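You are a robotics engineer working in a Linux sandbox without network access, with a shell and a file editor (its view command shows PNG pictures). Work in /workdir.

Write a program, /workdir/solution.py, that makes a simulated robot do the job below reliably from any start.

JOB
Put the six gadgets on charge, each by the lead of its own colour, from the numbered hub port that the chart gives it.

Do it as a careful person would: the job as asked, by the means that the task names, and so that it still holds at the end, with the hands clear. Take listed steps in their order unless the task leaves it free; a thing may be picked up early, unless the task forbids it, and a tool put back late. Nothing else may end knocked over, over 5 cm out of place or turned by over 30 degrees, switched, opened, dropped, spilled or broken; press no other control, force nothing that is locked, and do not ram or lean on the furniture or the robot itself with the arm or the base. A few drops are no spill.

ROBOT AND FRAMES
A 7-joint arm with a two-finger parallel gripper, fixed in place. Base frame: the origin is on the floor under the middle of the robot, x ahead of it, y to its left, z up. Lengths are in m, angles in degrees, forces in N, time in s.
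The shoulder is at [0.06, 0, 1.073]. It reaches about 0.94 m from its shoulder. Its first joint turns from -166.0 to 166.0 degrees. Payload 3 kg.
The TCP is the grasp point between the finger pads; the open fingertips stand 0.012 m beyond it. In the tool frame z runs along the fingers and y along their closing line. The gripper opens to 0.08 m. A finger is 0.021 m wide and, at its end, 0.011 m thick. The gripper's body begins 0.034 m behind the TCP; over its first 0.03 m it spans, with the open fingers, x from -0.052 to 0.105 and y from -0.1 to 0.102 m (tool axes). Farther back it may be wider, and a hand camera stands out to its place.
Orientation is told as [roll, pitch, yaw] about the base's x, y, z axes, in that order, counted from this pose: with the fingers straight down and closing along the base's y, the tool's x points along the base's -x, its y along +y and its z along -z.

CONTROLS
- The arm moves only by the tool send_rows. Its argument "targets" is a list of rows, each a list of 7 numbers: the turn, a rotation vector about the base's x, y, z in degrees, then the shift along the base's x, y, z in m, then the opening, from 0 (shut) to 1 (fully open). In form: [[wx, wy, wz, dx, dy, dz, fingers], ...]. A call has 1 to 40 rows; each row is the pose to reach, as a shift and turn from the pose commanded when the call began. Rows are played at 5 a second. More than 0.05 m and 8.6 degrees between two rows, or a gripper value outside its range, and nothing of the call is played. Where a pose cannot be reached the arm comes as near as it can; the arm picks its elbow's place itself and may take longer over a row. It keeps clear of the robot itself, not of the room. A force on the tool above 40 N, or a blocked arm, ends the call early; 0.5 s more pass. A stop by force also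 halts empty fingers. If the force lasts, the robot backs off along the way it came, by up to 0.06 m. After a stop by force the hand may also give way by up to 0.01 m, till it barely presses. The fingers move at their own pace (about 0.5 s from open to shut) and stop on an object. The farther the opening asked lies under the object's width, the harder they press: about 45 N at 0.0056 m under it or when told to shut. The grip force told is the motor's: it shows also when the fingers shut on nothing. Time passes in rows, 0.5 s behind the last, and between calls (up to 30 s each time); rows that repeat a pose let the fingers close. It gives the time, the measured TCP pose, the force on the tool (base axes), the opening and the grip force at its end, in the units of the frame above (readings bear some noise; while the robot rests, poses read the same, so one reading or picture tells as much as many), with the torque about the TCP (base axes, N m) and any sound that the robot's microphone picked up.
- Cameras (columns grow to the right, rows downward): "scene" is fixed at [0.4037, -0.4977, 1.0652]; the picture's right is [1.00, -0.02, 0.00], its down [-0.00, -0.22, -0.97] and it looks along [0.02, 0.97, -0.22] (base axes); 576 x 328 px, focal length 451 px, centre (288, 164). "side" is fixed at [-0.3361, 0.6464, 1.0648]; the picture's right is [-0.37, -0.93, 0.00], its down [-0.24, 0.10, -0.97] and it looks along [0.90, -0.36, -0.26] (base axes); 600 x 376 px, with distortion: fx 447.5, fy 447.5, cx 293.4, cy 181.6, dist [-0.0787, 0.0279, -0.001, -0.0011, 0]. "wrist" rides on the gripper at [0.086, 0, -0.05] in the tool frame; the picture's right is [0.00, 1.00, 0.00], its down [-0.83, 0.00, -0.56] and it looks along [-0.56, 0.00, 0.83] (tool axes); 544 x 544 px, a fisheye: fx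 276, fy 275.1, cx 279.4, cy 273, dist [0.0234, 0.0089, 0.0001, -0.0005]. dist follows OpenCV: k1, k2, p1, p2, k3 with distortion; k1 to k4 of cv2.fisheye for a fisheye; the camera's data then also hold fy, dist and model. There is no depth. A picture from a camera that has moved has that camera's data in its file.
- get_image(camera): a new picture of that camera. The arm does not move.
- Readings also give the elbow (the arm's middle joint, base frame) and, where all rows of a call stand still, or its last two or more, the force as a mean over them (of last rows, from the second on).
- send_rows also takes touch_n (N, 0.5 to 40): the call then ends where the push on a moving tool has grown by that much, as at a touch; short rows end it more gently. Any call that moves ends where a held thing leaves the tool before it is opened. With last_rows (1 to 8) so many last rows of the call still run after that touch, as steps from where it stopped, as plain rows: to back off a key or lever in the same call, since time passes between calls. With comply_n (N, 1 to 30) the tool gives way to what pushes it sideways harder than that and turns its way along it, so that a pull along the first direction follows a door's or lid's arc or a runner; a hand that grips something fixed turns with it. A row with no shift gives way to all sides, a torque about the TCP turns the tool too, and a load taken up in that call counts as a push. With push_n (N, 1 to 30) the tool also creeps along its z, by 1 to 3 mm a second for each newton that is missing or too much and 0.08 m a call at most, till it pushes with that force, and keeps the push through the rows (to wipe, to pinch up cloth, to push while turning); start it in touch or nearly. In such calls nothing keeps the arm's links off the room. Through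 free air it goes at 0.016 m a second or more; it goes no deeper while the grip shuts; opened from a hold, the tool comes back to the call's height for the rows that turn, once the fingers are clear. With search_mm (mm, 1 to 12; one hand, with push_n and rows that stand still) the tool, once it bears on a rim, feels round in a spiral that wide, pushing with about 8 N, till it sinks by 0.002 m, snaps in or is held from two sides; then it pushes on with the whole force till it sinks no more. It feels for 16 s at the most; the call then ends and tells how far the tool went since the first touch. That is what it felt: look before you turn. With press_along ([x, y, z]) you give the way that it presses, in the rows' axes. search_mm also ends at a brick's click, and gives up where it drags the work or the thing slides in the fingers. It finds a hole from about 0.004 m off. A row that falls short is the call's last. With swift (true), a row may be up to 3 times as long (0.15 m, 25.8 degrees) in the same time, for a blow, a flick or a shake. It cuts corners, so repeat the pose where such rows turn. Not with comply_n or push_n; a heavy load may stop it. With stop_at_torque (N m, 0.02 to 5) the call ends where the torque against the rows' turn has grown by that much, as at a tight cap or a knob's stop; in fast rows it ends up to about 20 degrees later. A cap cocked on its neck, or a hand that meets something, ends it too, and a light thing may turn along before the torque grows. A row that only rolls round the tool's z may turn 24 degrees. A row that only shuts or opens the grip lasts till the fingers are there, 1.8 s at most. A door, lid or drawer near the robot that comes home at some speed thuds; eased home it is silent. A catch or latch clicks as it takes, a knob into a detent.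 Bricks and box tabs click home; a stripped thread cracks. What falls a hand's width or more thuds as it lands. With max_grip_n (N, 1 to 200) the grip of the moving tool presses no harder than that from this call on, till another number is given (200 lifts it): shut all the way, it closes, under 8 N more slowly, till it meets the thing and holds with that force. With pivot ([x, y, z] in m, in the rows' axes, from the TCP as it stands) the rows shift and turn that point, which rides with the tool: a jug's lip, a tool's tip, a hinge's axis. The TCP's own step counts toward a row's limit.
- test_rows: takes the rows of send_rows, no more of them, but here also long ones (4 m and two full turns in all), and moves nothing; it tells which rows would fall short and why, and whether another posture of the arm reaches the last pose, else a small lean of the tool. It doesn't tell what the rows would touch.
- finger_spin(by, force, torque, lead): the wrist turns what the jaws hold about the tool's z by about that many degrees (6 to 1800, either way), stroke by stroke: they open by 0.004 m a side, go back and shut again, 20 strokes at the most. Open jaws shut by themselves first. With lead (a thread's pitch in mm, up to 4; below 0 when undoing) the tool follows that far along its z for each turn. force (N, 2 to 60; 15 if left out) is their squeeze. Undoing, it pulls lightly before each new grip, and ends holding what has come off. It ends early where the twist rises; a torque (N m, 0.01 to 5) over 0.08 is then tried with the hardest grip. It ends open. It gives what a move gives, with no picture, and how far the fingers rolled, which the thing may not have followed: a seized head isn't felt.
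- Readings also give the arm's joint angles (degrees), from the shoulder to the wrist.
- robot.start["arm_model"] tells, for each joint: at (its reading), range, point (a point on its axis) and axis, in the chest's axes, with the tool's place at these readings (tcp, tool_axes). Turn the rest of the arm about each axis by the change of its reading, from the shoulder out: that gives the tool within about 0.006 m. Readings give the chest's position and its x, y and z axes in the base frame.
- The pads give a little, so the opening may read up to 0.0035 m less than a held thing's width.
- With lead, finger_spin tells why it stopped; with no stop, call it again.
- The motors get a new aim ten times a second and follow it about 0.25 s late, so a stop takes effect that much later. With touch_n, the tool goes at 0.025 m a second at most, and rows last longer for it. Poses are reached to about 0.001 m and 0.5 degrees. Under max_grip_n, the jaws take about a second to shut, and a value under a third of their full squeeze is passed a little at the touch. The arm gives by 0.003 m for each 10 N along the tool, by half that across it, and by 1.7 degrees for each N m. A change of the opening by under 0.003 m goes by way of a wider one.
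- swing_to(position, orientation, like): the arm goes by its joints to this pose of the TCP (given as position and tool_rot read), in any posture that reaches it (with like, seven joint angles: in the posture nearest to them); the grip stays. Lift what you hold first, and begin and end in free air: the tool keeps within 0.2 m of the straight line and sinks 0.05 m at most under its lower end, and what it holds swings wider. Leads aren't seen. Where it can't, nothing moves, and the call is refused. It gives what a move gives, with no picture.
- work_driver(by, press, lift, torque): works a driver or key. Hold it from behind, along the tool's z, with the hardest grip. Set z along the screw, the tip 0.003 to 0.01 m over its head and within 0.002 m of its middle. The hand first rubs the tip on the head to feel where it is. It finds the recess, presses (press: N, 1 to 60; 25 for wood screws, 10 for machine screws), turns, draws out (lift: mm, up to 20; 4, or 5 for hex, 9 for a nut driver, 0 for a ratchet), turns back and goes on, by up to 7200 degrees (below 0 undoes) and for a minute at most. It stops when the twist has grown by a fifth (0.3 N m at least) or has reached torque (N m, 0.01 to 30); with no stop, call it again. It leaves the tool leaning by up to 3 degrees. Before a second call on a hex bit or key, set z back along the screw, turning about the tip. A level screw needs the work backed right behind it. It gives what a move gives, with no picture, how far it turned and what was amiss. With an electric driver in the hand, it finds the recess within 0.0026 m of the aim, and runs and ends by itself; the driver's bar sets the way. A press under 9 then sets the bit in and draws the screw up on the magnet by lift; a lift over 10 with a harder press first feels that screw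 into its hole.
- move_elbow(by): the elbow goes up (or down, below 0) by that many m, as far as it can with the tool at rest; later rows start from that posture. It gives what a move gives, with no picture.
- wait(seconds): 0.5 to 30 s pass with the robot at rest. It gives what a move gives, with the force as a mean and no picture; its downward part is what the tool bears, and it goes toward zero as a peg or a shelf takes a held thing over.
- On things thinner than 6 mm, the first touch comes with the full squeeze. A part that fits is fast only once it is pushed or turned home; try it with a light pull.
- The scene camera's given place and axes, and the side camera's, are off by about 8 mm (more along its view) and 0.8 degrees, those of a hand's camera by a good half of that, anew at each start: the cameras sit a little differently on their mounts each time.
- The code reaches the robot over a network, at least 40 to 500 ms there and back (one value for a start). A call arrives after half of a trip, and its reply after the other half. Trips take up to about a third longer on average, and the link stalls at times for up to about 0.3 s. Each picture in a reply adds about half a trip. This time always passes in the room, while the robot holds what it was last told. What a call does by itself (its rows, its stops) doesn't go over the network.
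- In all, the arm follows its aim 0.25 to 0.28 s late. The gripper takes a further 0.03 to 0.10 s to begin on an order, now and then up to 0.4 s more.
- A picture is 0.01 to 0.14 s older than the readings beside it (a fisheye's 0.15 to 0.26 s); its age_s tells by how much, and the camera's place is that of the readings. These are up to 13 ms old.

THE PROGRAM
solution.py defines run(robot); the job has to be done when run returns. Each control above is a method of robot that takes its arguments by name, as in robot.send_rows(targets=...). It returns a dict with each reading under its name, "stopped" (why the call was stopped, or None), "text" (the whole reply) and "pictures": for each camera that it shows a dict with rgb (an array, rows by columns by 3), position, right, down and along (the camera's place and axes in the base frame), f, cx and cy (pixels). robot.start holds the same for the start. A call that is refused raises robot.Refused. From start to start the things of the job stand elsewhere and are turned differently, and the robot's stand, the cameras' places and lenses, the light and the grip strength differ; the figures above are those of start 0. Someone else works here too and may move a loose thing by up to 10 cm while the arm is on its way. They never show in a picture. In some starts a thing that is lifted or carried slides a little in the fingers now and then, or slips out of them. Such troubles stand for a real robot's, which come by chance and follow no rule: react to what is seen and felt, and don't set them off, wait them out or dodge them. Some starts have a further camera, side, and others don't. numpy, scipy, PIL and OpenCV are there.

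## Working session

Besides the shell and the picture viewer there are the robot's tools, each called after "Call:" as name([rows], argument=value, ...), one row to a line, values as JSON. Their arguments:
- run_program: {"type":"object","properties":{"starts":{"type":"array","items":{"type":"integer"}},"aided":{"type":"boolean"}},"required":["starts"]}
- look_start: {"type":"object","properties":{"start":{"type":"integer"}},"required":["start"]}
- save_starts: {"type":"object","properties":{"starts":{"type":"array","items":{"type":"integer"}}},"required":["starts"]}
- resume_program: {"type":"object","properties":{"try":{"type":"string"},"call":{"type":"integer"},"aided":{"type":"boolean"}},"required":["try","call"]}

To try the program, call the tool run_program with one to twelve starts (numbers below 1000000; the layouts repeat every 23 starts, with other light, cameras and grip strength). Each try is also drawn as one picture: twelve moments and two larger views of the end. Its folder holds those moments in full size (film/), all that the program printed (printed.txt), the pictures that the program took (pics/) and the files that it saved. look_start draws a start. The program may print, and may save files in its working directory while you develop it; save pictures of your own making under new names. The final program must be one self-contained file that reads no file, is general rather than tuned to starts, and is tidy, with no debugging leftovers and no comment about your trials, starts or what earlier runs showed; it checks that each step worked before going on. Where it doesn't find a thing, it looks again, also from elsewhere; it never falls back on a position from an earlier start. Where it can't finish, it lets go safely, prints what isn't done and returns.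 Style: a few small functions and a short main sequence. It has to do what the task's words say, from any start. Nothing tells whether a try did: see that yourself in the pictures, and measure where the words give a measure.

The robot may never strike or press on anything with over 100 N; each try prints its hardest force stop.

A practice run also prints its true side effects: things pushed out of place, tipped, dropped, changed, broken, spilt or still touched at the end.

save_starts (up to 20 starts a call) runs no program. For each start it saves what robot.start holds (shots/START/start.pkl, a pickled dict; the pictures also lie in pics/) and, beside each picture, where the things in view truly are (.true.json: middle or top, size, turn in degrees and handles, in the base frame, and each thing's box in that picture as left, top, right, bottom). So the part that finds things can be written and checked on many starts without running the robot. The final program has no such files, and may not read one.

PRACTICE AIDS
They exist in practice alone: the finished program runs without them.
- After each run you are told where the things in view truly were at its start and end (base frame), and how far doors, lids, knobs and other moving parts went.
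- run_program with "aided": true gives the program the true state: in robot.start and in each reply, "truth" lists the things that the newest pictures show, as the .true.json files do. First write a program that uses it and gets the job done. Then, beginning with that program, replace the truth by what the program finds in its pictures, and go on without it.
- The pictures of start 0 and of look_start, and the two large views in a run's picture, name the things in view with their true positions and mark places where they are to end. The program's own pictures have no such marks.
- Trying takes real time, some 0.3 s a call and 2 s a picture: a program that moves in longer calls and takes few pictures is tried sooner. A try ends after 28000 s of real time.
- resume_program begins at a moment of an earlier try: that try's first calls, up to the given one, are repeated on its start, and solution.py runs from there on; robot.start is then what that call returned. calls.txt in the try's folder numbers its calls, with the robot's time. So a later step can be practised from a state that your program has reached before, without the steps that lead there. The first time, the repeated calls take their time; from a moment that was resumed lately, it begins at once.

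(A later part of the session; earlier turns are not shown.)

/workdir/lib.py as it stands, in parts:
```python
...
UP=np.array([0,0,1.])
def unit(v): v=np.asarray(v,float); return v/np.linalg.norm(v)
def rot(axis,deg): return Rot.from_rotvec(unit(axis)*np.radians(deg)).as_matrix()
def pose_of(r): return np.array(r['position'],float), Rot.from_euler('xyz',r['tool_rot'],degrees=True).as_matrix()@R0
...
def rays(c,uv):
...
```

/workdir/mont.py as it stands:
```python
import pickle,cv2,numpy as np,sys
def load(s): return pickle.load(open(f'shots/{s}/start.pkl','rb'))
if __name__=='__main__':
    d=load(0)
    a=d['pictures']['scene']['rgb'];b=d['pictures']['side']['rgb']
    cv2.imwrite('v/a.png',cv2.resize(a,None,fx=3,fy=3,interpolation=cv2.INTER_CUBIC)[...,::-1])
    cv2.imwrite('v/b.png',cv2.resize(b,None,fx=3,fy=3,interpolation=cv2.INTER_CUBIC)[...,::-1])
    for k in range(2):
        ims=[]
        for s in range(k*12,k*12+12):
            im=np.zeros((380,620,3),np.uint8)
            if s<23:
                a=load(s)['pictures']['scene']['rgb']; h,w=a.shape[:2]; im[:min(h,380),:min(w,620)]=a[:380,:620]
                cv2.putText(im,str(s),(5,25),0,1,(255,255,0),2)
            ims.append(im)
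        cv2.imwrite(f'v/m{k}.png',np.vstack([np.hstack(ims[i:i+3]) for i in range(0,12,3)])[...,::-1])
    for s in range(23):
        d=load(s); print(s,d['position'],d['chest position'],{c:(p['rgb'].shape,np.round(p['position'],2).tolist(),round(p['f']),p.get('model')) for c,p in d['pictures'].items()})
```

Call:
run_program(starts=[0], aided=true)

```text
start 0: the program ran to its end; ended at 38 s after 25 calls; force stops 0; side effects: none; picture: runs/003_start0/film.png
truly, at the start (base frame, m): charging lead middle [0.45, 0.244, 0.742]; hub plug middle [0.492, 0.332, 0.744], turned -23.0 degrees; gadget plug middle [0.54, 0.311, 0.744], turned -23.0 degrees; charging lead middle [0.146, 0.497, 0.742]; hub plug middle [0.232, 0.563, 0.744], turned -67.0 degrees; gadget plug middle [0.252, 0.515, 0.744], turned -67.0 degrees; charging lead middle [0.534, 0.105, 0.742]; hub plug middle [0.624, 0.165, 0.744], turned -70.0 degrees; gadget plug middle [0.641, 0.116, 0.744], turned -70.0 degrees; charging lead middle [0.248, 0.389, 0.742]; hub plug middle [0.333, 0.456, 0.744], turned -66.0 degrees; gadget plug middle [0.354, 0.408, 0.744], turned -66.0 degrees; charging lead middle [0.357, 0.349, 0.742]; hub plug middle [0.423, 0.435, 0.744], turned -52.0 degrees; gadget plug middle [0.455, 0.394, 0.744], turned -52.0 degrees; charging lead middle [0.451, 0.166, 0.742]
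truly, at the end (base frame, m): charging lead middle [0.45, 0.244, 0.742]; hub plug middle [0.492, 0.332, 0.744], turned -23.0 degrees; gadget plug middle [0.54, 0.311, 0.744], turned -23.0 degrees; charging lead middle [0.146, 0.497, 0.742]; hub plug middle [0.232, 0.563, 0.744], turned -67.0 degrees; gadget plug middle [0.252, 0.515, 0.744], turned -67.0 degrees; charging lead middle [0.534, 0.105, 0.742]; hub plug middle [0.624, 0.165, 0.744], turned -70.0 degrees; gadget plug middle [0.641, 0.116, 0.744], turned -70.0 degrees; charging lead middle [0.248, 0.389, 0.742]; hub plug middle [0.333, 0.456, 0.744], turned -66.0 degrees; gadget plug middle [0.354, 0.408, 0.744], turned -66.0 degrees; charging lead middle [0.357, 0.349, 0.742]; hub plug middle [0.423, 0.435, 0.744], turned -52.0 degrees; gadget plug middle [0.455, 0.394, 0.744], turned -52.0 degrees; charging lead middle [0.451, 0.166, 0.742]
s', 'arm_model'])
 t 3.0 [0.4496, 0.3487, 1.0401] [0.1, 0.0, 45.8] F [-0.8, -0.5, 0.2] T [-0.01, 0.0, -0.02] w 0.0798 0.1 q [23.2, -2.4, 18.5, 126.1, 1.0, 56.2, -4.8] err [-0.9  0.6  0.1] [ 0.07  0.07 -0.2 ]
time: 3.0
position: [0.4496, 0.3487, 1.0401]
tool_rot: [0.1, 0.0, 45.8]
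ft_force: [-0.8, -0.5, 0.2]
mean force: [0.16, 0.73, 0.15]
torque: [-0.01, 0.0, -0.02]
grip_width: 0.0798
finger_force: 0.1
joint angles: [23.2, -2.4, 18.5, 126.1, 1.0, 56.2, -4.8]
elbow: [0.1066, 0.0516, 1.3927]
joints allow a turn about the tool's z of: [120.0, -200.0]
chest position: [-0.0001, 0.0001, 1.0731]
chest axes: [[1.0, 0.0, 0.0], [0.0, 1.0, 0.0], [0.0, 0.0, 1.0]]
dict_keys(['stopped', 'text', 'time', 'position', 'tool_rot', 'ft_force', 'mean force', 'torque', 'grip_width', 'finger_force', 'joint angles', 'elbow', "joints allow a turn about the tool's z of", 'chest position', 'chest axes', 'truth', 'pictures']) dict_keys([])
1.9560163021087646
4.1257922649383545
 t 7.2 [0.5195, 0.4201, 0.9595] [-0.1, 25.1, 45.7] F [0.1, 0.7, -0.5] T [-0.05, 0.0, 0.02] w 0.0798 0.2 q [29.9, 36.7, 17.3, 80.9, -10.2, 89.2, 2.9] err [-0.5  0.1 -0.5] [-0.13  0.   -0.26]
 t 10.0 [0.4102, 0.5253, 0.9596] [0.0, 0.1, 46.0] F [0.3, -1.3, 0.0] T [0.0, -0.01, 0.0] w 0.0798 0.1 q [35.9, 22.6, 22.3, 106.8, -10.6, 52.7, 17.2] err [-1.9  1.1 -0.4] [-0.07  0.07 -0.  ]
 t 12.9 [0.5202, 0.4202, 0.9627] [0.0, 0.1, 45.9] F [0.2, -0.2, -0.2] T [-0.01, 0.05, 0.02] w 0.0798 0.0 q [25.1, 20.5, 18.7, 108.7, -8.2, 52.2, 1.8] err [0.2 0.2 2.7] [-0.07  0.07 -0.1 ]
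 t 15.7 [0.6271, 0.318, 0.9596] [0.0, 0.1, 46.0] F [-0.5, 0.0, -0.1] T [-0.01, 0.0, -0.01] w 0.0798 0.2 q [16.3, 24.9, 14.6, 102.1, -7.6, 54.1, -11.9] err [-0.8  2.2 -0.4] [-0.07  0.07 -0.  ]
 t 20.8 [0.4931, 0.3924, 0.8007] [0.0, 0.1, 46.0] F [0.1, -0.3, 0.0] T [0.0, 0.01, -0.02] w 0.0798 0.1 q [27.3, 32.3, 14.3, 118.6, -14.9, 30.8, 6.3] err [0.9 1.2 0.7] [-0.07  0.07 -0.  ]
 t 24.6 [0.4515, 0.3488, 0.8003] [0.0, 0.1, 46.0] F [-0.2, 0.7, 0.0] T [0.0, -0.02, -0.03] w 0.0798 0.1 q [25.5, 25.6, 14.5, 131.3, -15.1, 24.7, 6.4] err [1.  0.7 0.3] [-0.07  0.07 -0.  ]
 t 31.4 [0.3996, -0.1502, 1.0205] [-0.2, 0.0, 0.0] F [0.7, 0.3, -0.3] T [0.02, 0.01, -0.03] w 0.0798 0.0 q [-12.7, -28.2, -11.1, 154.4, -6.7, 53.5, -18.6] err [-0.4 -0.2  0.5] [-0.2  0.   0. ]
 t 36.2 [0.3995, -0.15, 1.02] [0.0, 0.2, 90.1] F [-0.3, -0.5, -0.2] T [-0.01, -0.01, 0.01] w 0.0088 0.0 q [4.0, -31.0, -27.7, 154.0, -17.1, 55.2, -100.4] err [-0.5  0.   0. ] [-0.2 -0.   0.1]
38.94098234176636
```

```bash
cd /workdir; ls -R runs/003_start0 | head -70; cat runs/003_start0/calls.txt | head -8; ls; cat > show.py <<'E'
import sys,cv2,pickle,numpy as np,glob
def ld(f):
    return pickle.load(open(f,'rb'))
def show(out,files,scale=1,cols=2,crop=None):
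    ims=[]
    for f in files:
        a=ld(f)['rgb'][...,::-1] if f.endswith('.pkl') else cv2.imread(f)
        if crop: a=a[crop[1]:crop[3],crop[0]:crop[2]]
        a=cv2.resize(a,None,fx=scale,fy=scale,interpolation=cv2.INTER_CUBIC)
        cv2.putText(a,f.split('/')[-1][:-4],(5,20),0,0.6,(0,255,255),2); ims.append(a)
    tile(out,ims,cols)
def tile(out,ims,cols):
    h=max(i.shape[0] for i in ims);w=max(i.shape[1] for i in ims)
    rows=-(-len(ims)//cols); M=np.zeros((h*rows,w*min(cols,len(ims)),3),np.uint8)
    for k,i in enumerate(ims): M[k//cols*h:k//cols*h+i.shape[0],k%cols*w:k%cols*w+i.shape[1]]=i
    cv2.imwrite(out,M)
if __name__=='__main__':
    a=sys.argv[1:]
    crop=None
    if a[3].startswith('crop='): crop=[int(x) for x in a.pop(3)[5:].split(',')]
    show(a[0],a[3:],float(a[1]),int(a[2]),crop)
E
```

```text
runs/003_start0:
calls.txt
d0.pkl
d3.pkl
film
film.png
p0.pkl
p1.pkl
p2_0.pkl
p2_1.pkl
p2_2.pkl
p3.pkl
p4.pkl
p6.pkl
pics
printed.txt
s0.pkl
s3.pkl
s5.pkl
s6.pkl
solution.py

runs/003_start0/film:
00_0s.png
01_4s.png
02_10s.png
03_10s.png
04_16s.png
05_22s.png
06_22s.png
07_28s.png
08_32s.png
09_32s.png
10_37s.png
11_38s.png

runs/003_start0/pics:
000_scene.json
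000_scene.png
000_side.json
000_side.png
000_wrist.json
000_wrist.png
002_wrist.json
002_wrist.png
003_scene.json
003_scene.png
004_side.json
004_side.png
006_wrist.json
006_wrist.png
009_wrist.json
009_wrist.png
011_wrist.json
011_wrist.png
014_wrist.json
014_wrist.png
017_wrist.json
017_wrist.png
019_scene.json
019_scene.png
020_side.json
020_side.png
022_wrist.json
022_wrist.png
026_scene.json
026_scene.png
028_scene.json
028_scene.png
029_wrist.json
1 3.0 s send_rows
2 3.4 s get_image
3 4.1 s get_image
4 4.8 s get_image
5 7.2 s send_rows
6 7.6 s get_image
7 10.0 s send_rows
8 10.5 s get_image
exp.py
lib.py
m2.py
mont.py
pics
runs
shots
solution.py
start0
v
```

```bash
cd /workdir; R=runs/003_start0; python3 show.py v/a.png 1.7 2 $R/p0.pkl $R/p1.pkl $R/p2_1.pkl $R/p3.pkl; python3 show.py v/b.png 1.6 2 $R/s3.pkl $R/d3.pkl $R/s5.pkl $R/s6.pkl
```

```text
(no output)
```

View /workdir/v/a.png

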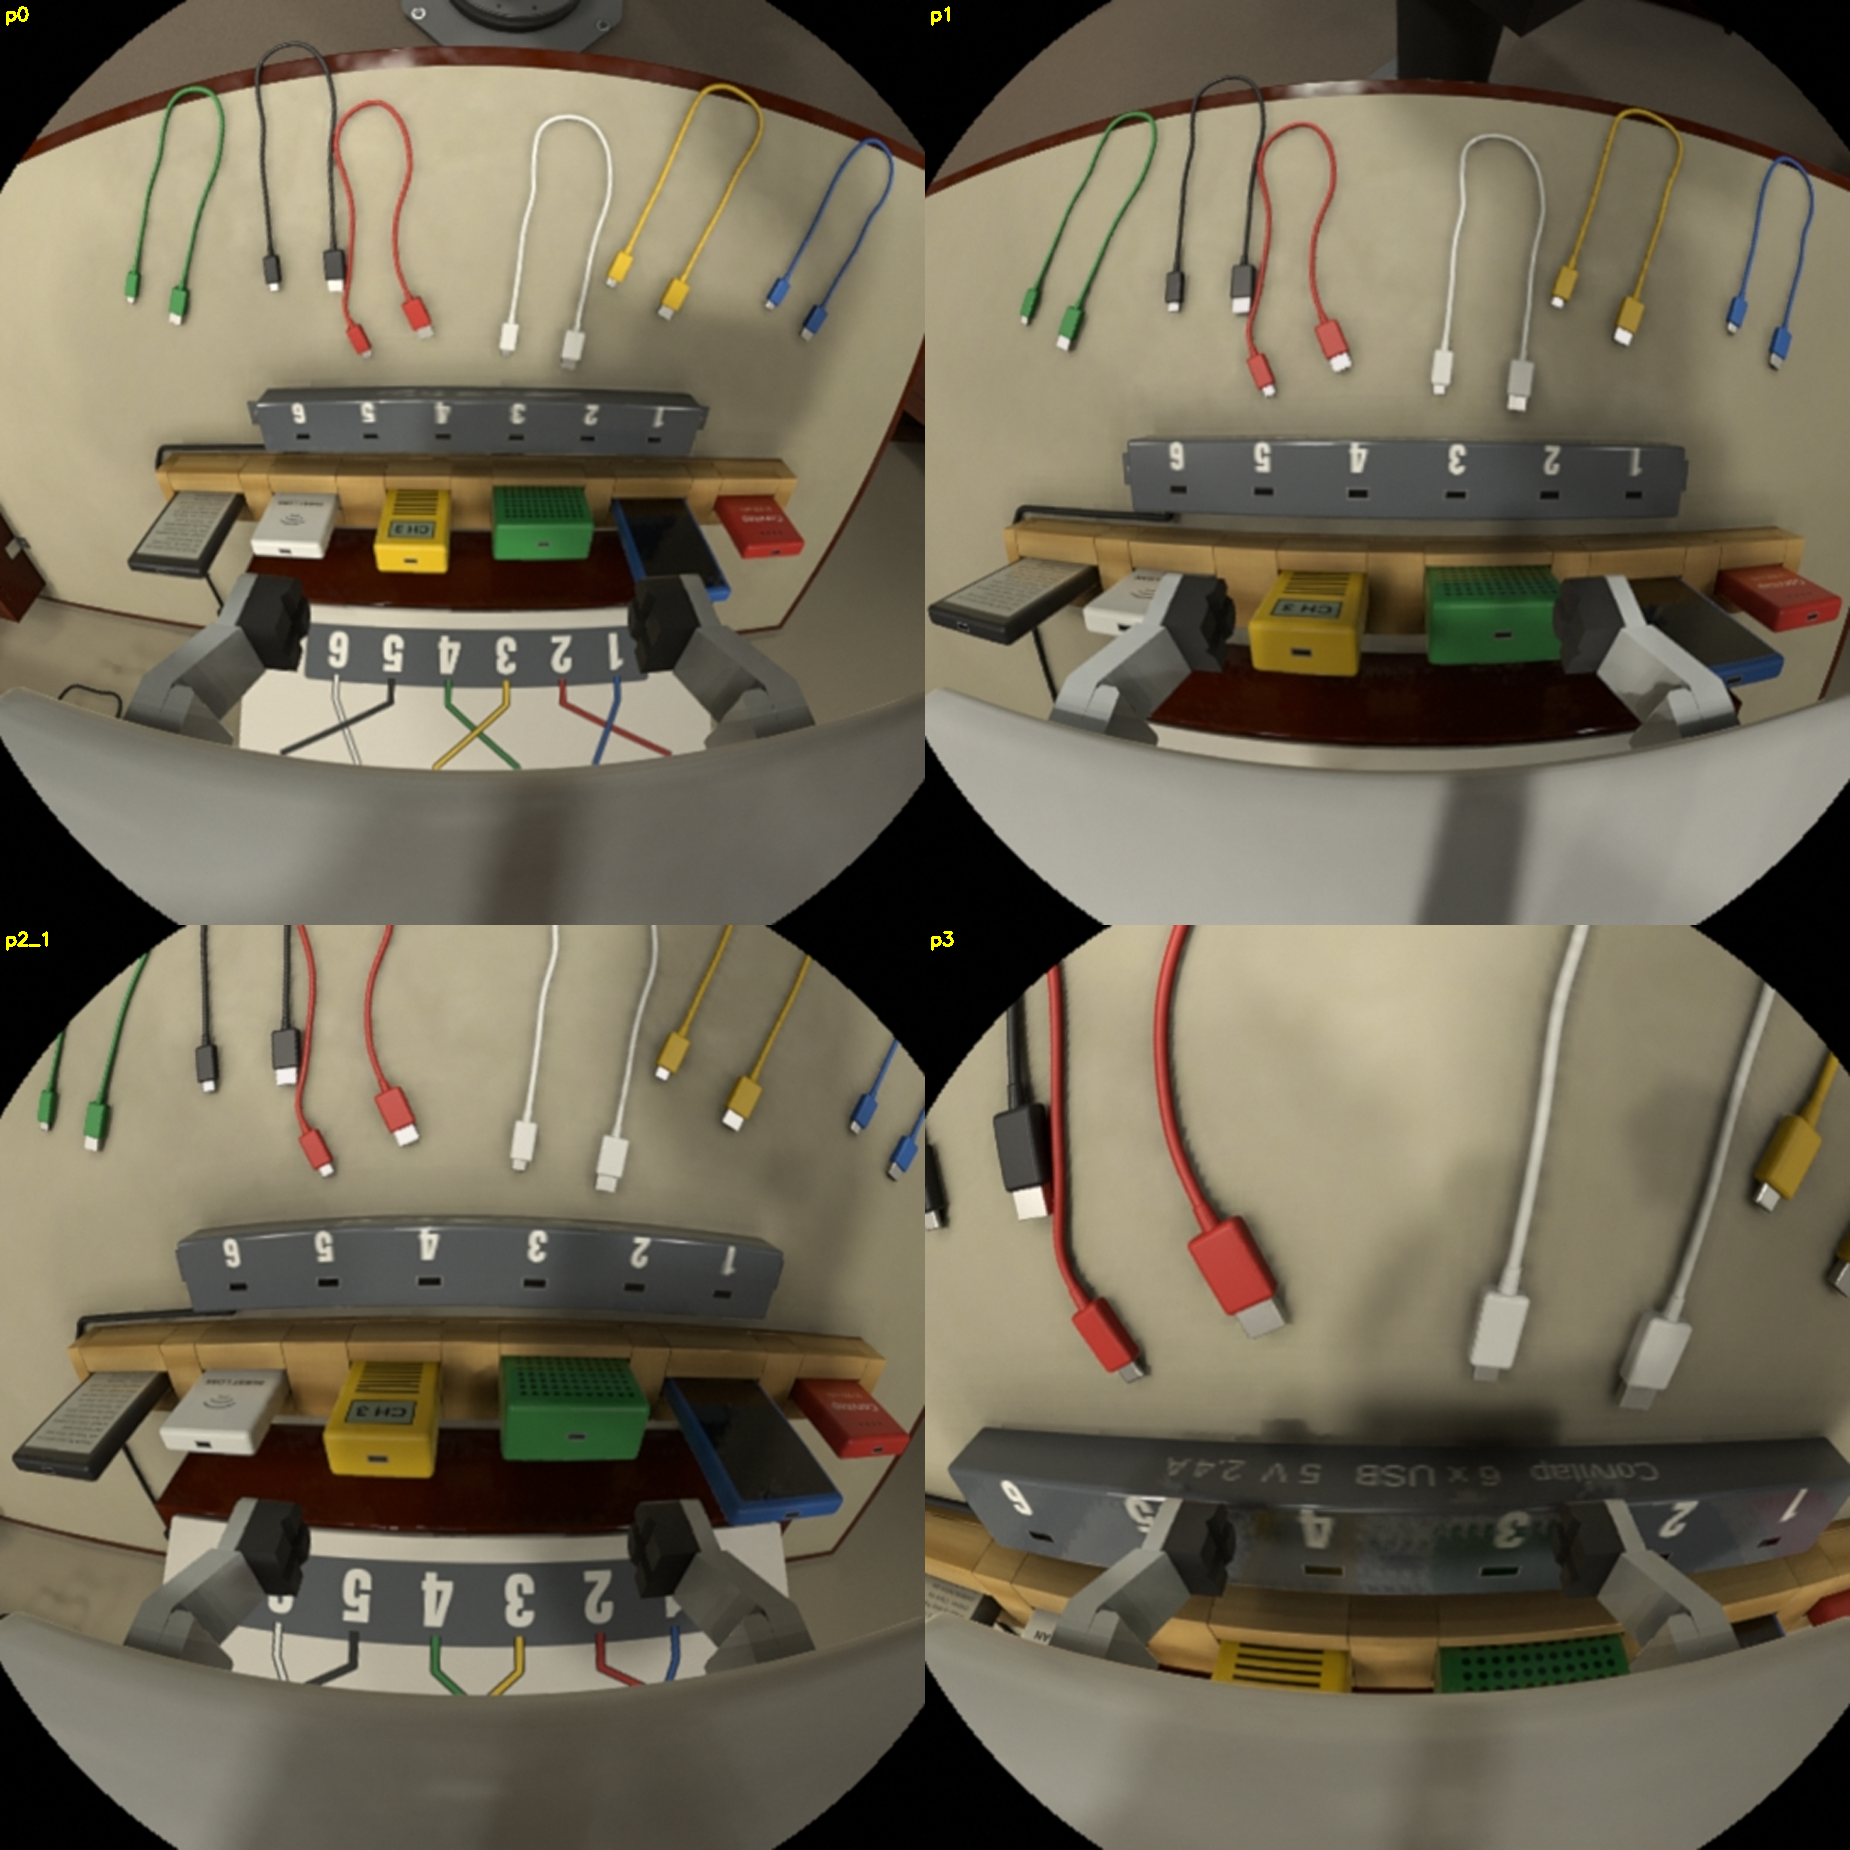

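View /workdir/v/b.png

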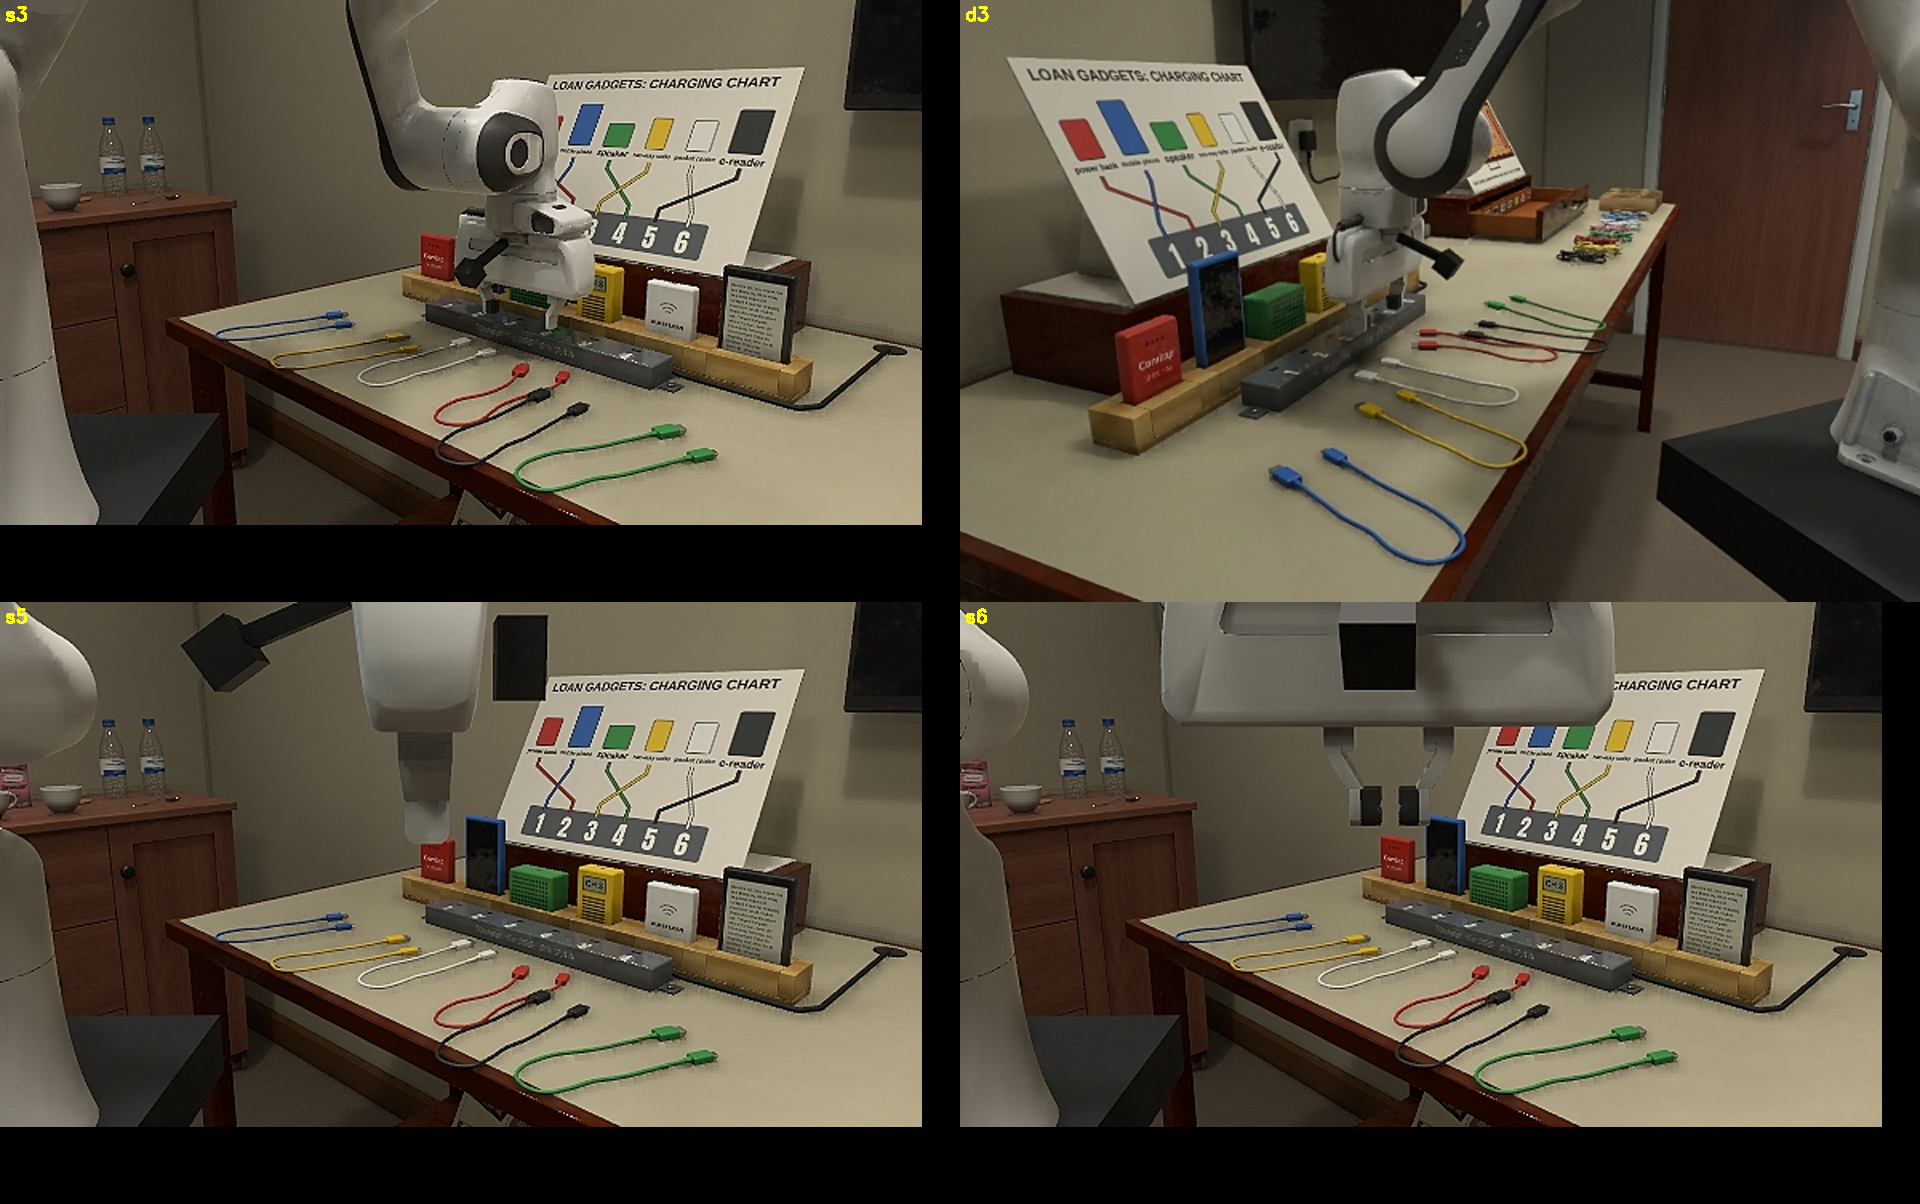

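```bash
cd /workdir; cat > t1.py <<'E'
from lib import *
from show import *
R='runs/003_start0/'
c=ld(R+'s5.pkl'); p,Rt=pose_of(c['last'])
def bp(c,uv,y):
    d=rays(c,uv); return c['position']+d*((y-c['position'][1])/d[1])
for n,uv,dy in [('tip',(408,843),-0.05),('tip',(447,843),-0.05),('body',(372,731),-0.1),('body',(472,731),-0.1),('box',(494,700),-0.015),('box',(547,700),-0.015),('box',(547,616),-0.015),('cam',(220,691),-0.012),('cam',(181,648),-0.012),('cam',(262,660),-0.012),('cam',(226,612),-0.012)]:
    q=np.array([uv[0],uv[1]-602])/1.6-0.2
    print(n,(Rt.T@(bp(c,q,p[1]+dy)-p)*1000).round(1))
# triangulate
obs={}
def add(f,off,names,pts):
    c=ld(R+f+'.pkl')
    for n,q in zip(names,pts): obs.setdefault(n,[]).append((c,(np.array(q)-off+0.5)/1.7-0.5))
add('p0',(0,0),'654321',[(303,437),(370,437),(443,437),(516,437),(588,438),(654,440)])
add('p1',(925,0),'654321',[(1178,489),(1263,491),(1358,493),(1456,495),(1549,495),(1634,494)])
add('p2_1',(0,925),'654321',[(238,1287),(328,1282),(429,1281),(534,1283),(634,1287),(722,1294)])
add('p3',(925,925),'6431',[(1040,1535),(1323,1570),(1499,1571),(1770,1541)])
add('p0',(0,0),'kwygr',[(162,570),(285,551),(410,561),(543,544),(776,550)])
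add('p1',(925,0),'kygbr',[(963,626),(1301,652),(1502,635),(1735,680),(1815,617)])
add('p2_1',(0,925),'kwygbr',[(47,1470),(203,1444),(377,1459),(576,1436),(792,1515),(878,1449)])
P={}
for n,o in obs.items():
    A=np.zeros((3,3));b=np.zeros(3)
    for c,q in o:
        d=rays(c,q);M=np.eye(3)-np.outer(d,d);A+=M;b+=M@c['position']
    P[n]=np.linalg.solve(A,b)
u=unit(P['6']-P['1']);v=np.cross(UP,u);O=(P['1']+P['6'])/2;O[2]=0.74
print(O,np.degrees(np.arctan2(v[1],v[0])))
for n in P: print(n,(np.array([u,v,UP])@(P[n]-O)*1000).round(1))
c=ld(R+'p2_1.pkl');print(c['read'].keys(), c['age_s'],c['position'],c['right'],c['down'])
print(c['read'])
E
python3 t1.py;R=runs/003_start0; python3 show.py v/a.png 5 1 crop=100,230,460,400 $R/p3.pkl $R/p1.pkl
```

```text
tip [ 12.6 -50.   14.1]
tip [ -3.8 -50.   14.1]
body [  21.3 -100.1  -34.1]
body [ -12.5 -100.1  -34.1]
box [-25.2 -15.2 -44.6]
box [-49.1 -15.2 -44.6]
box [-48.2 -15.3 -80.6]
cam [ 98.  -12.2 -48.5]
cam [113.8 -12.2 -67.1]
cam [ 78.4 -12.2 -62. ]
cam [ 92.9 -12.3 -82.3]
[0.52327278 0.42804601 0.74      ] 45.19466037671047
6 [148.8   0.   23.3]
5 [87.4 -3.4 31.4]
4 [29.6 -0.7 24.5]
3 [-29.6  -0.3  24. ]
2 [-88.5  -1.3  26.4]
1 [-148.9    0.    23.7]
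k [257.6  61.6 132.3]
w [156.8  65.9  95.1]
y [ 51.1  59.5 106.9]
g [-50.4  61.1  85.7]
r [-261.8   64.7  101.2]
b [-149.8   58.7  152.3]
dict_keys(['stopped', 'text', 'taken', 'truth']) 0.16 [0.4608 0.3581 1.0136] [-0.7189  0.6951 -0.0014] [0.5756 0.5964 0.5594]
{'stopped': None, 'text': 'taken', 'taken': '', 'truth': [{'name': 'charging lead', 'centre': [0.45, 0.244, 0.742], 'corners': [[0.391, 0.204, 0.742], [0.413, 0.186, 0.742], [0.532, 0.293, 0.744], [0.484, 0.312, 0.744]], 'top_z': 0.744}, {'name': 'hub plug', 'centre': [0.492, 0.332, 0.744], 'size': [0.016, 0.008, 0.033], 'yaw': -23.0, 'tilt': 90, 'foot_top_z': [0.74, 0.748]}, {'name': 'gadget plug', 'centre': [0.54, 0.311, 0.744], 'size': [0.013, 0.008, 0.03], 'yaw': -23.0, 'tilt': 90, 'foot_top_z': [0.74, 0.748]}, {'name': 'charging lead', 'centre': [0.146, 0.497, 0.742], 'corners': [[0.092, 0.456, 0.742], [0.234, 0.507, 0.744], [0.212, 0.554, 0.744], [0.076, 0.486, 0.742]], 'top_z': 0.744}, {'name': 'hub plug', 'centre': [0.232, 0.563, 0.744], 'size': [0.016, 0.008, 0.033], 'yaw': -67.0, 'tilt': 90, 'foot_top_z': [0.74, 0.748]}, {'name': 'gadget plug', 'centre': [0.252, 0.515, 0.744], 'size': [0.013, 0.008, 0.03], 'yaw': -67.0, 'tilt': 90, 'foot_top_z': [0.74, 0.748]}, {'name': 'charging lead', 'centre': [0.534, 0.105, 0.742], 'corners': [[0.48, 0.061, 0.742], [0.622, 0.109, 0.744], [0.604, 0.158, 0.744], [0.468, 0.097, 0.742]], 'top_z': 0.744}, {'name': 'hub plug', 'centre': [0.624, 0.165, 0.744], 'size': [0.016, 0.008, 0.033], 'yaw': -70.0, 'tilt': 90, 'foot_top_z': [0.74, 0.748]}, {'name': 'gadget plug', 'centre': [0.641, 0.116, 0.744], 'size': [0.013, 0.008, 0.03], 'yaw': -70.0, 'tilt': 90, 'foot_top_z': [0.74, 0.748]}, {'name': 'charging lead', 'centre': [0.248, 0.389, 0.742], 'corners': [[0.198, 0.345, 0.742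], [0.336, 0.4, 0.744], [0.313, 0.447, 0.744], [0.179, 0.381, 0.742]], 'top_z': 0.744}, {'name': 'hub plug', 'centre': [0.333, 0.456, 0.744], 'size': [0.016, 0.008, 0.033], 'yaw': -66.0, 'tilt': 90, 'foot_top_z': [0.74, 0.748]}, {'name': 'gadget plug', 'centre': [0.354, 0.408, 0.744], 'size': [0.013, 0.008, 0.03], 'yaw': -66.0, 'tilt': 90, 'foot_top_z': [0.74, 0.748]}, {'name': 'charging lead', 'centre': [0.357, 0.349, 0.742], 'corners': [[0.32, 0.29, 0.742], [0.439, 0.381, 0.744], [0.406, 0.421, 0.744], [0.297, 0.32, 0.742]], 'top_z': 0.744}, {'name': 'hub plug', 'centre': [0.423, 0.435, 0.744], 'size': [0.016, 0.008, 0.033], 'yaw': -52.0, 'tilt': 90, 'foot_top_z': [0.74, 0.748]}, {'name': 'gadget plug', 'centre': [0.455, 0.394, 0.744], 'size': [0.013, 0.008, 0.03], 'yaw': -52.0, 'tilt': 90, 'foot_top_z': [0.74, 0.748]}, {'name': 'charging lead', 'centre': [0.451, 0.166, 0.742], 'corners': [[0.394, 0.131, 0.742], [0.419, 0.104, 0.742], [0.53, 0.206, 0.744], [0.493, 0.243, 0.744]], 'top_z': 0.744}]}
```

View /workdir/v/a.png

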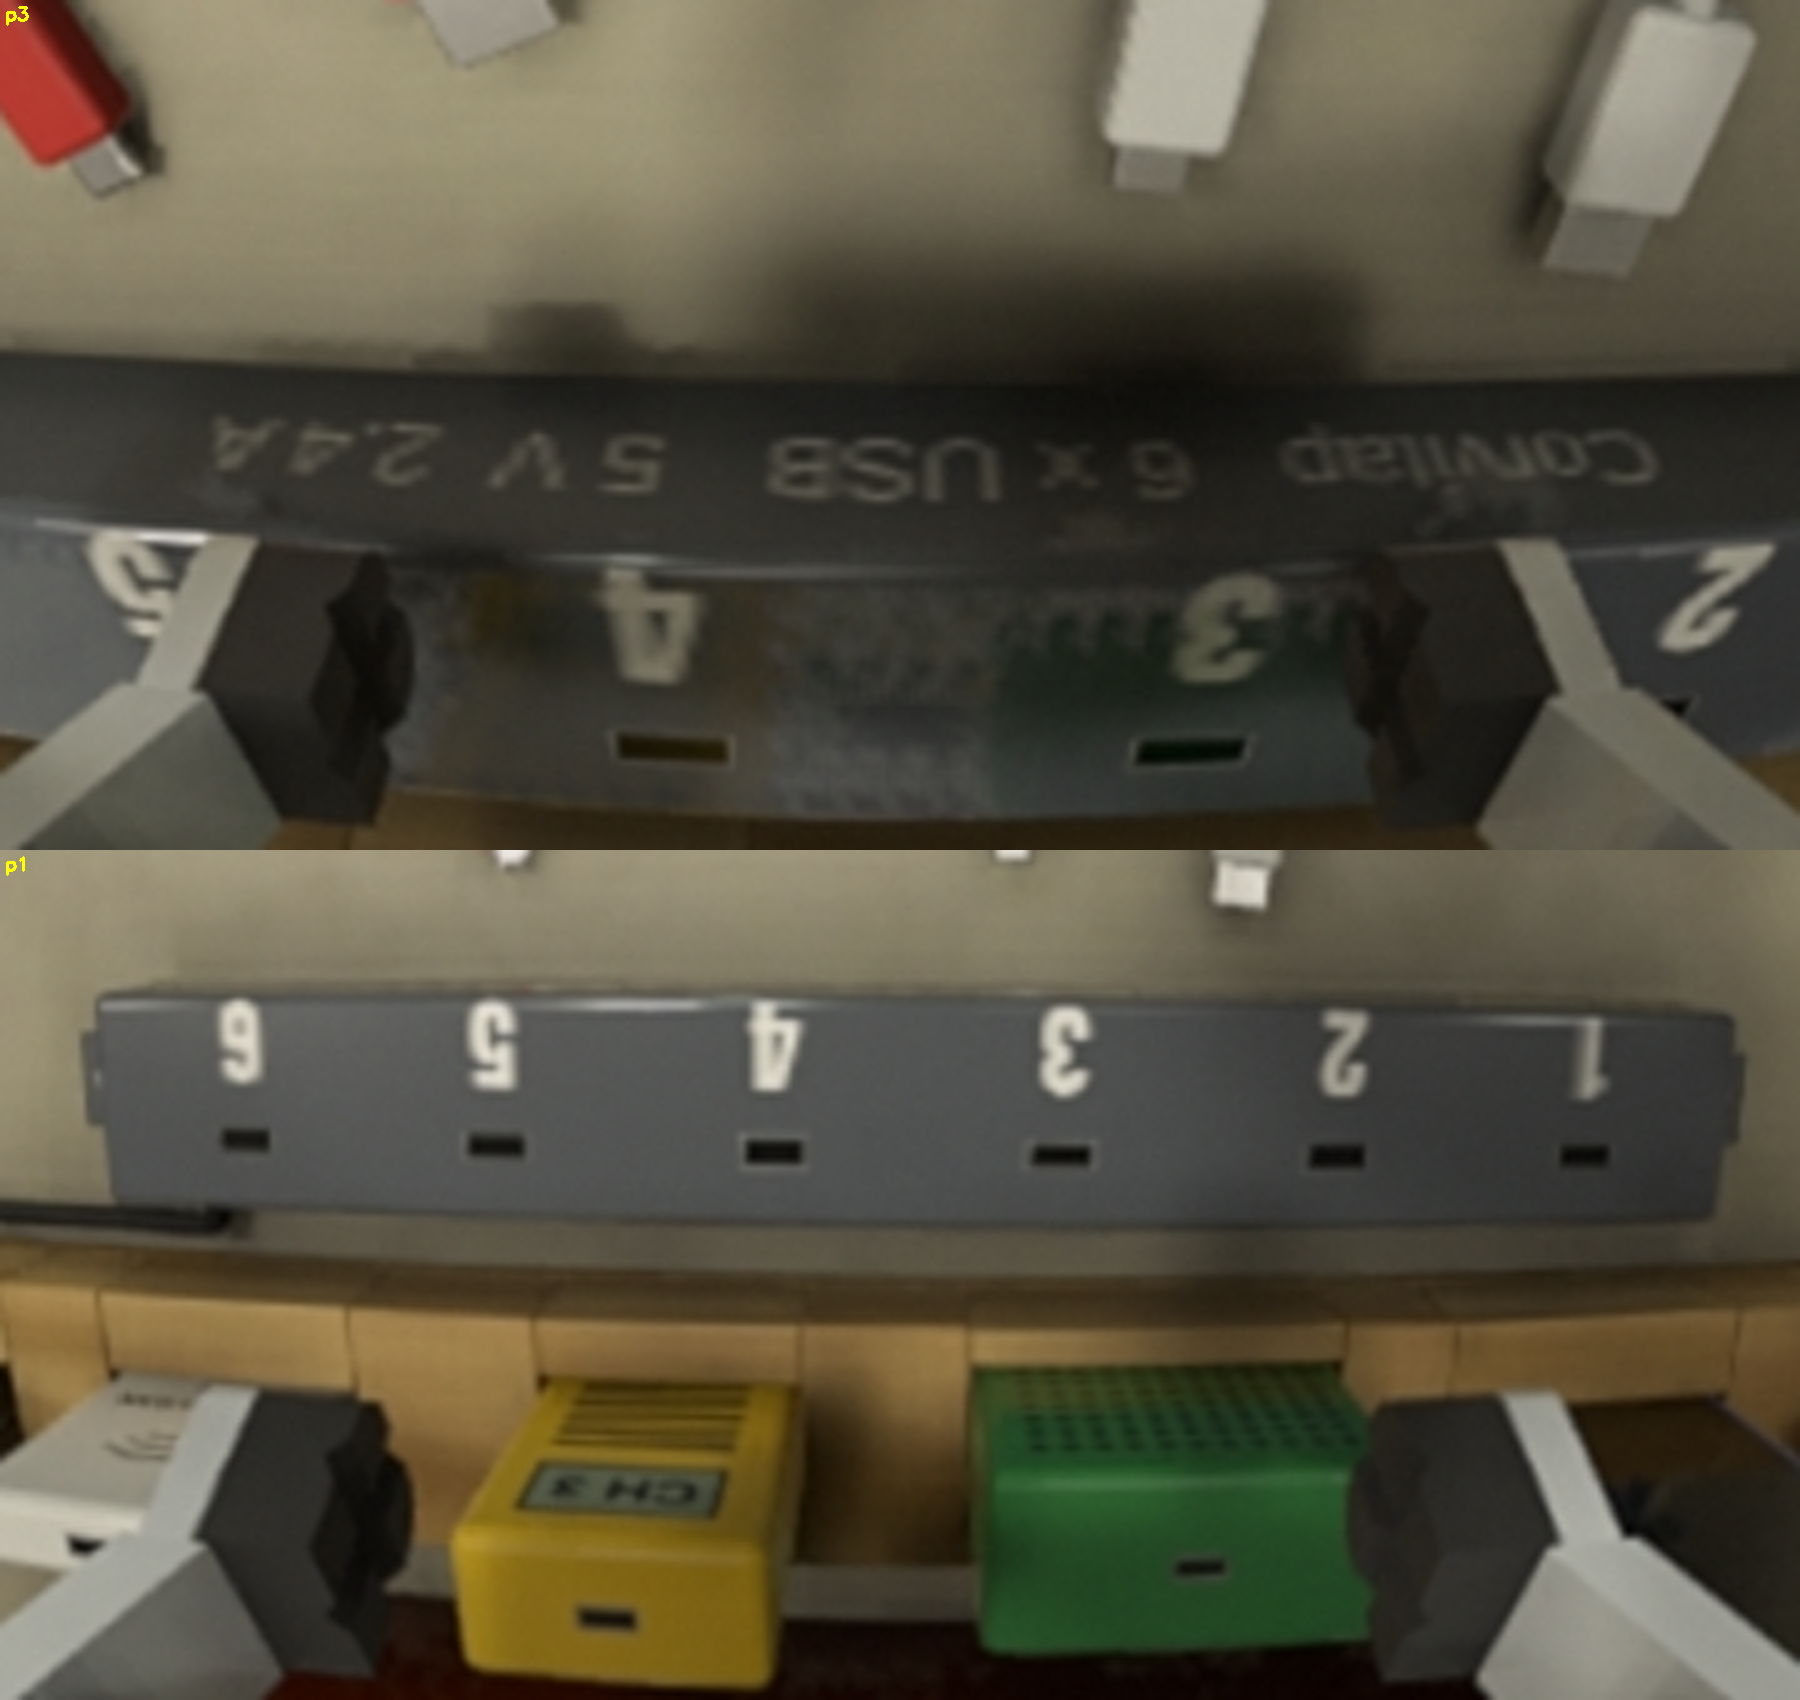

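```bash
cd /workdir; cat >> lib.py <<'E'
class Kin:
    def __init__(s,start):
        m=start['arm_model']; C=np.array(start['chest axes']).T; o=np.array(start['chest position'])
        s.at=np.array(m['at']); s.lo,s.hi=np.array(m['range']).T
        s.pt=np.array(m['point'])@C.T+o; s.ax=np.array([unit(C@a) for a in m['axis']])
        s.tcp=C@m['tcp']+o; s.R=Rot.from_matrix(C@np.array(m['tool_axes']).T).as_matrix()
    def fk(s,q):
        Rs=Rot.from_rotvec(s.ax*np.radians(q-s.at)[:,None]).as_matrix()
        R=np.eye(3); t=np.zeros(3); pts=np.zeros((7,3)); ax=np.zeros((7,3))
        for i in range(7):
            pts[i]=R@s.pt[i]+t; ax[i]=R@s.ax[i]
            R=R@Rs[i]; t=pts[i]-R@s.pt[i]
        p=R@s.tcp+t
        return p,R@s.R,np.vstack([np.cross(ax,p-pts).T,ax.T]),pts
    def margin(s,q): return np.minimum(q-s.lo,s.hi-q).min()
    def ik(s,p,R,q,it=60,centre=True):
        q=np.array(q,float); W=np.array([1,1,1,.3,.3,.3])
        for k in range(it):
            pk,Rk,J,_=s.fk(q); e=np.r_[p-pk,Rot.from_matrix(R@Rk.T).as_rotvec()]*W; J=J*W[:,None]
            Ji=J.T@np.linalg.inv(J@J.T+1e-4*np.eye(6)); dq=np.degrees(Ji@e)
            if centre and k<it-8:
                g=3*(np.exp(-(q-s.lo)/20)-np.exp(-(s.hi-q)/20))*6
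                dq+=g-Ji@(J@g)
            q=np.clip(q+dq*min(1,20/(abs(dq).max()+1e-9)),s.lo,s.hi)
        return q,np.linalg.norm(e)
def lean_R(d,a,cam):
    # plug axis d horizontal, hand leaning back by a; cam=+1 camera on the tip's side
    a=np.radians(a); z=d*np.sin(a)-UP*np.cos(a); x=cam*(d*np.cos(a)+UP*np.sin(a))
    return np.array([x,np.cross(z,x),z]).T
E
cat > t2.py <<'E'
from lib import *
from mont import load
import json
np.set_printoptions(linewidth=200,suppress=True)
rng=np.random.default_rng(0)
def sols(K,p,R):
    out=[]
    az=np.degrees(np.arctan2(p[1],p[0]-.06))
    for q5 in (0,-90,90,150,-150):
      for q7 in (-150,0,90):
        q,e=K.ik(p,R,[az,20,0,130,q5,20,q7],40)
        if e<1e-3: out.append((K.margin(q),q))
    out.sort(key=lambda x:-x[0]); return out
for s in [0,5,22]:
    d=load(s); K=Kin(d)
    th={tuple(t['centre']):t for c in ['scene','side'] for t in json.load(open(f'shots/{s}/pics/000_{c}.true.json'))['things'] if t['name']=='hub plug'}
    for t in th.values():
        dd=rot(UP,t['yaw']+90)@[1,0,0]; p=np.array(t['centre'])+0.01*UP
        print(s,t['centre'],'rel',round(t['yaw']+90-np.degrees(np.arctan2(p[1],p[0]-.06))))
        for nm,R in (('A',lean_R(dd,45,1)),('B',lean_R(dd,30,-1))):
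            o=sols(K,p,R); print('   ',nm,[(round(m),q.round().astype(int).tolist()) for m,q in o[:1]+o[-1:]])
d=load(0);K=Kin(d);v=rot(UP,45.2)@[1,0,0];u=np.cross(v,UP);O=np.array([.523,.428,.74])
for l in [(-.15,-.01,.04),(0,-.01,.04),(.15,-.01,.04),(-.25,.05,.12),(.05,.05,.12),(.25,.05,.15)]:
    p=O+l[0]*u+l[1]*v+l[2]*UP; print(l)
    for nm,R in (('A',lean_R(v,45,-1)),('B',lean_R(v,60,1))):
        o=sols(K,p,R); print('   ',nm,[(round(m),q.round().astype(int).tolist()) for m,q in o[:1]+o[-1:]])
E
time python3 t2.py
```

```text
0 [0.492, 0.332, 0.744] rel 29
    A [(33, [47, 34, -11, 127, 131, 34, 26]), (1, [-27, 71, 59, 137, 20, -32, 87])]
    B [(50, [51, 35, -10, 124, 111, 18, -131]), (13, [13, 41, 11, 132, -46, -20, 0])]
0 [0.232, 0.563, 0.744] rel -50
    A [(56, [93, 40, -17, 118, -93, 27, -33]), (9, [121, 67, -38, 92, 152, -22, 110])]
    B [(38, [126, 55, -41, 123, 41, 5, 37]), (2, [92, 55, -5, 91, 131, -31, -71])]
0 [0.624, 0.165, 0.744] rel 4
    A [(11, [65, 51, -43, 120, 153, 30, 56]), (8, [56, 46, -35, 119, 156, 26, 46])]
    B [(44, [54, 46, -30, 116, 120, 15, -100]), (0, [8, 43, 5, 103, -164, -4, -205])]
0 [0.333, 0.456, 0.744] rel -35
    A [(40, [66, 33, -3, 129, -124, 31, -21]), (5, [113, 56, -37, 138, 27, -28, -136])]
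    B [(33, [113, 52, -36, 122, 109, 0, -41]), (5, [-5, 62, 62, 131, -121, 59, 114])]
0 [0.423, 0.435, 0.744] rel -12
    A [(15, [10, 44, 37, 125, -149, 34, -44]), (6, [116, 64, -53, 121, 158, 22, 82])]
    B [(41, [99, 50, -38, 118, 123, 11, -81]), (8, [51, 41, 8, 131, 34, -25, -18])]
5 [0.591, 0.25, 0.744] rel 28
    A [(35, [29, 37, -5, 119, 129, 28, 29]), (3, [-34, 71, 59, 129, 25, -30, 86])]
    B [(55, [47, 40, -19, 118, 106, 22, -119]), (18, [0, 45, 12, 122, -59, -15, 14])]
5 [0.34, 0.437, 0.744] rel -39
    A [(45, [81, 34, -19, 129, -119, 26, -15]), (6, [126, 67, -49, 116, 158, -2, 107])]
    B [(31, [111, 51, -35, 124, 104, -2, -32]), (1, [-8, 63, 63, 133, -120, 62, 118])]
5 [0.834, 0.129, 0.744] rel 51
    A [(36, [5, 63, 1, 73, 71, 37, 68]), (34, [-8, 65, 20, 75, 50, 28, 75])]
    B [(36, [6, 63, 1, 72, 43, 34, -87]), (26, [-22, 73, 40, 74, -19, 29, -55])]
5 [0.477, 0.436, 0.744] rel -25
    A [(33, [33, 40, 14, 117, -131, 30, -35]), (0, [128, 99, -65, 117, 131, 30, -209])]
    B [(34, [90, 53, -32, 112, 97, 1, -44]), (11, [5, 49, 39, 116, -110, 33, 108])]
5 [0.512, 0.332, 0.744] rel 20
    A [(22, [56, 37, -19, 125, 142, 32, 30]), (10, [-34, 70, 55, 120, -154, 17, -99])]
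    B [(47, [64, 39, -23, 121, 117, 20, -120]), (10, [24, 41, 2, 132, -37, -23, 7])]
22 [0.586, -0.199, 0.744] rel 22
    A [(24, [-3, 36, -17, 125, 140, 32, 30]), (10, [-90, 70, 54, 118, -154, 15, -100])]
    B [(49, [7, 39, -23, 121, 115, 20, -120]), (11, [-35, 41, 4, 131, -40, -22, 7])]
22 [0.608, 0.125, 0.744] rel -46
    A [(52, [40, 39, -24, 122, -101, 23, -25]), (10, [69, 66, -43, 102, 154, -14, 109])]
    B [(36, [69, 55, -41, 124, 67, 3, 12]), (9, [37, 50, -9, 103, 123, -24, -63])]
22 [0.531, -0.327, 0.744] rel 54
    A [(54, [-54, 38, 14, 120, 90, 31, 33]), (5, [-77, 62, 26, 97, -128, -28, -132])]
    B [(54, [-31, 36, -5, 120, 81, 27, -129]), (1, [-54, 54, 5, 94, -130, -32, 66])]
22 [0.479, -0.02, 0.744] rel 41
    A [(31, [-52, 32, 38, 143, 126, 24, -5]), (4, [-85, 69, 58, 157, 15, -29, 75])]
    B [(34, [-81, 56, 48, 140, -125, 10, 37]), (7, [-44, 37, 21, 154, -35, -26, -33])]
22 [0.58, -0.079, 0.744] rel 1
    A [(5, [-76, 58, 54, 132, -159, 36, -69]), (0, [39, 43, -40, 131, 164, 30, 43])]
    B [(35, [-77, 60, 55, 130, -129, 33, 84]), (0, [-20, 36, 8, 118, -164, 4, -203])]
(-0.15, -0.01, 0.04)
    A [(21, [-7, 70, 61, 119, -142, 46, 98]), (8, [64, 40, -9, 107, -156, 12, -191])]
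    B [(4, [32, 41, 25, 119, -160, 41, -26]), (2, [64, 38, -6, 117, -162, 35, -5])]
(0, -0.01, 0.04)
    A [(19, [-24, 71, 60, 118, -145, 34, 86]), (17, [90, 51, -43, 115, 147, 25, -117])]
    B []
(0.15, -0.01, 0.04)
    A [(30, [62, 46, -32, 112, 134, 29, -127]), (2, [9, 49, 14, 121, -21, -31, -8])]
    B [(11, [35, 40, -8, 115, 153, 38, 19]), (10, [12, 41, 15, 113, 154, 32, 3])]
(-0.25, 0.05, 0.12)
    A [(33, [106, 55, -38, 97, 102, 0, -56]), (16, [25, 48, 42, 103, -115, 31, 103])]
    B [(26, [60, 38, 4, 103, -138, 26, -32]), (2, [104, 58, -41, 114, 14, -31, -146])]
(0.05, 0.05, 0.12)
    A [(40, [76, 43, -36, 107, 124, 17, -107]), (8, [39, 39, -7, 118, -28, -25, 21])]
    B [(8, [78, 42, -40, 111, 156, 30, 44]), (3, [-23, 65, 61, 109, -161, 25, -75])]
(0.25, 0.05, 0.15)
    A [(56, [44, 40, -22, 100, 99, 23, -103]), (6, [13, 50, -3, 78, -112, -27, 91])]
    B [(38, [8, 39, 17, 98, 126, 18, 32]), (4, [-8, 52, 24, 105, -45, -29, -175])]
real	0m10.973s
user	0m10.847s
sys	0m0.165s
```

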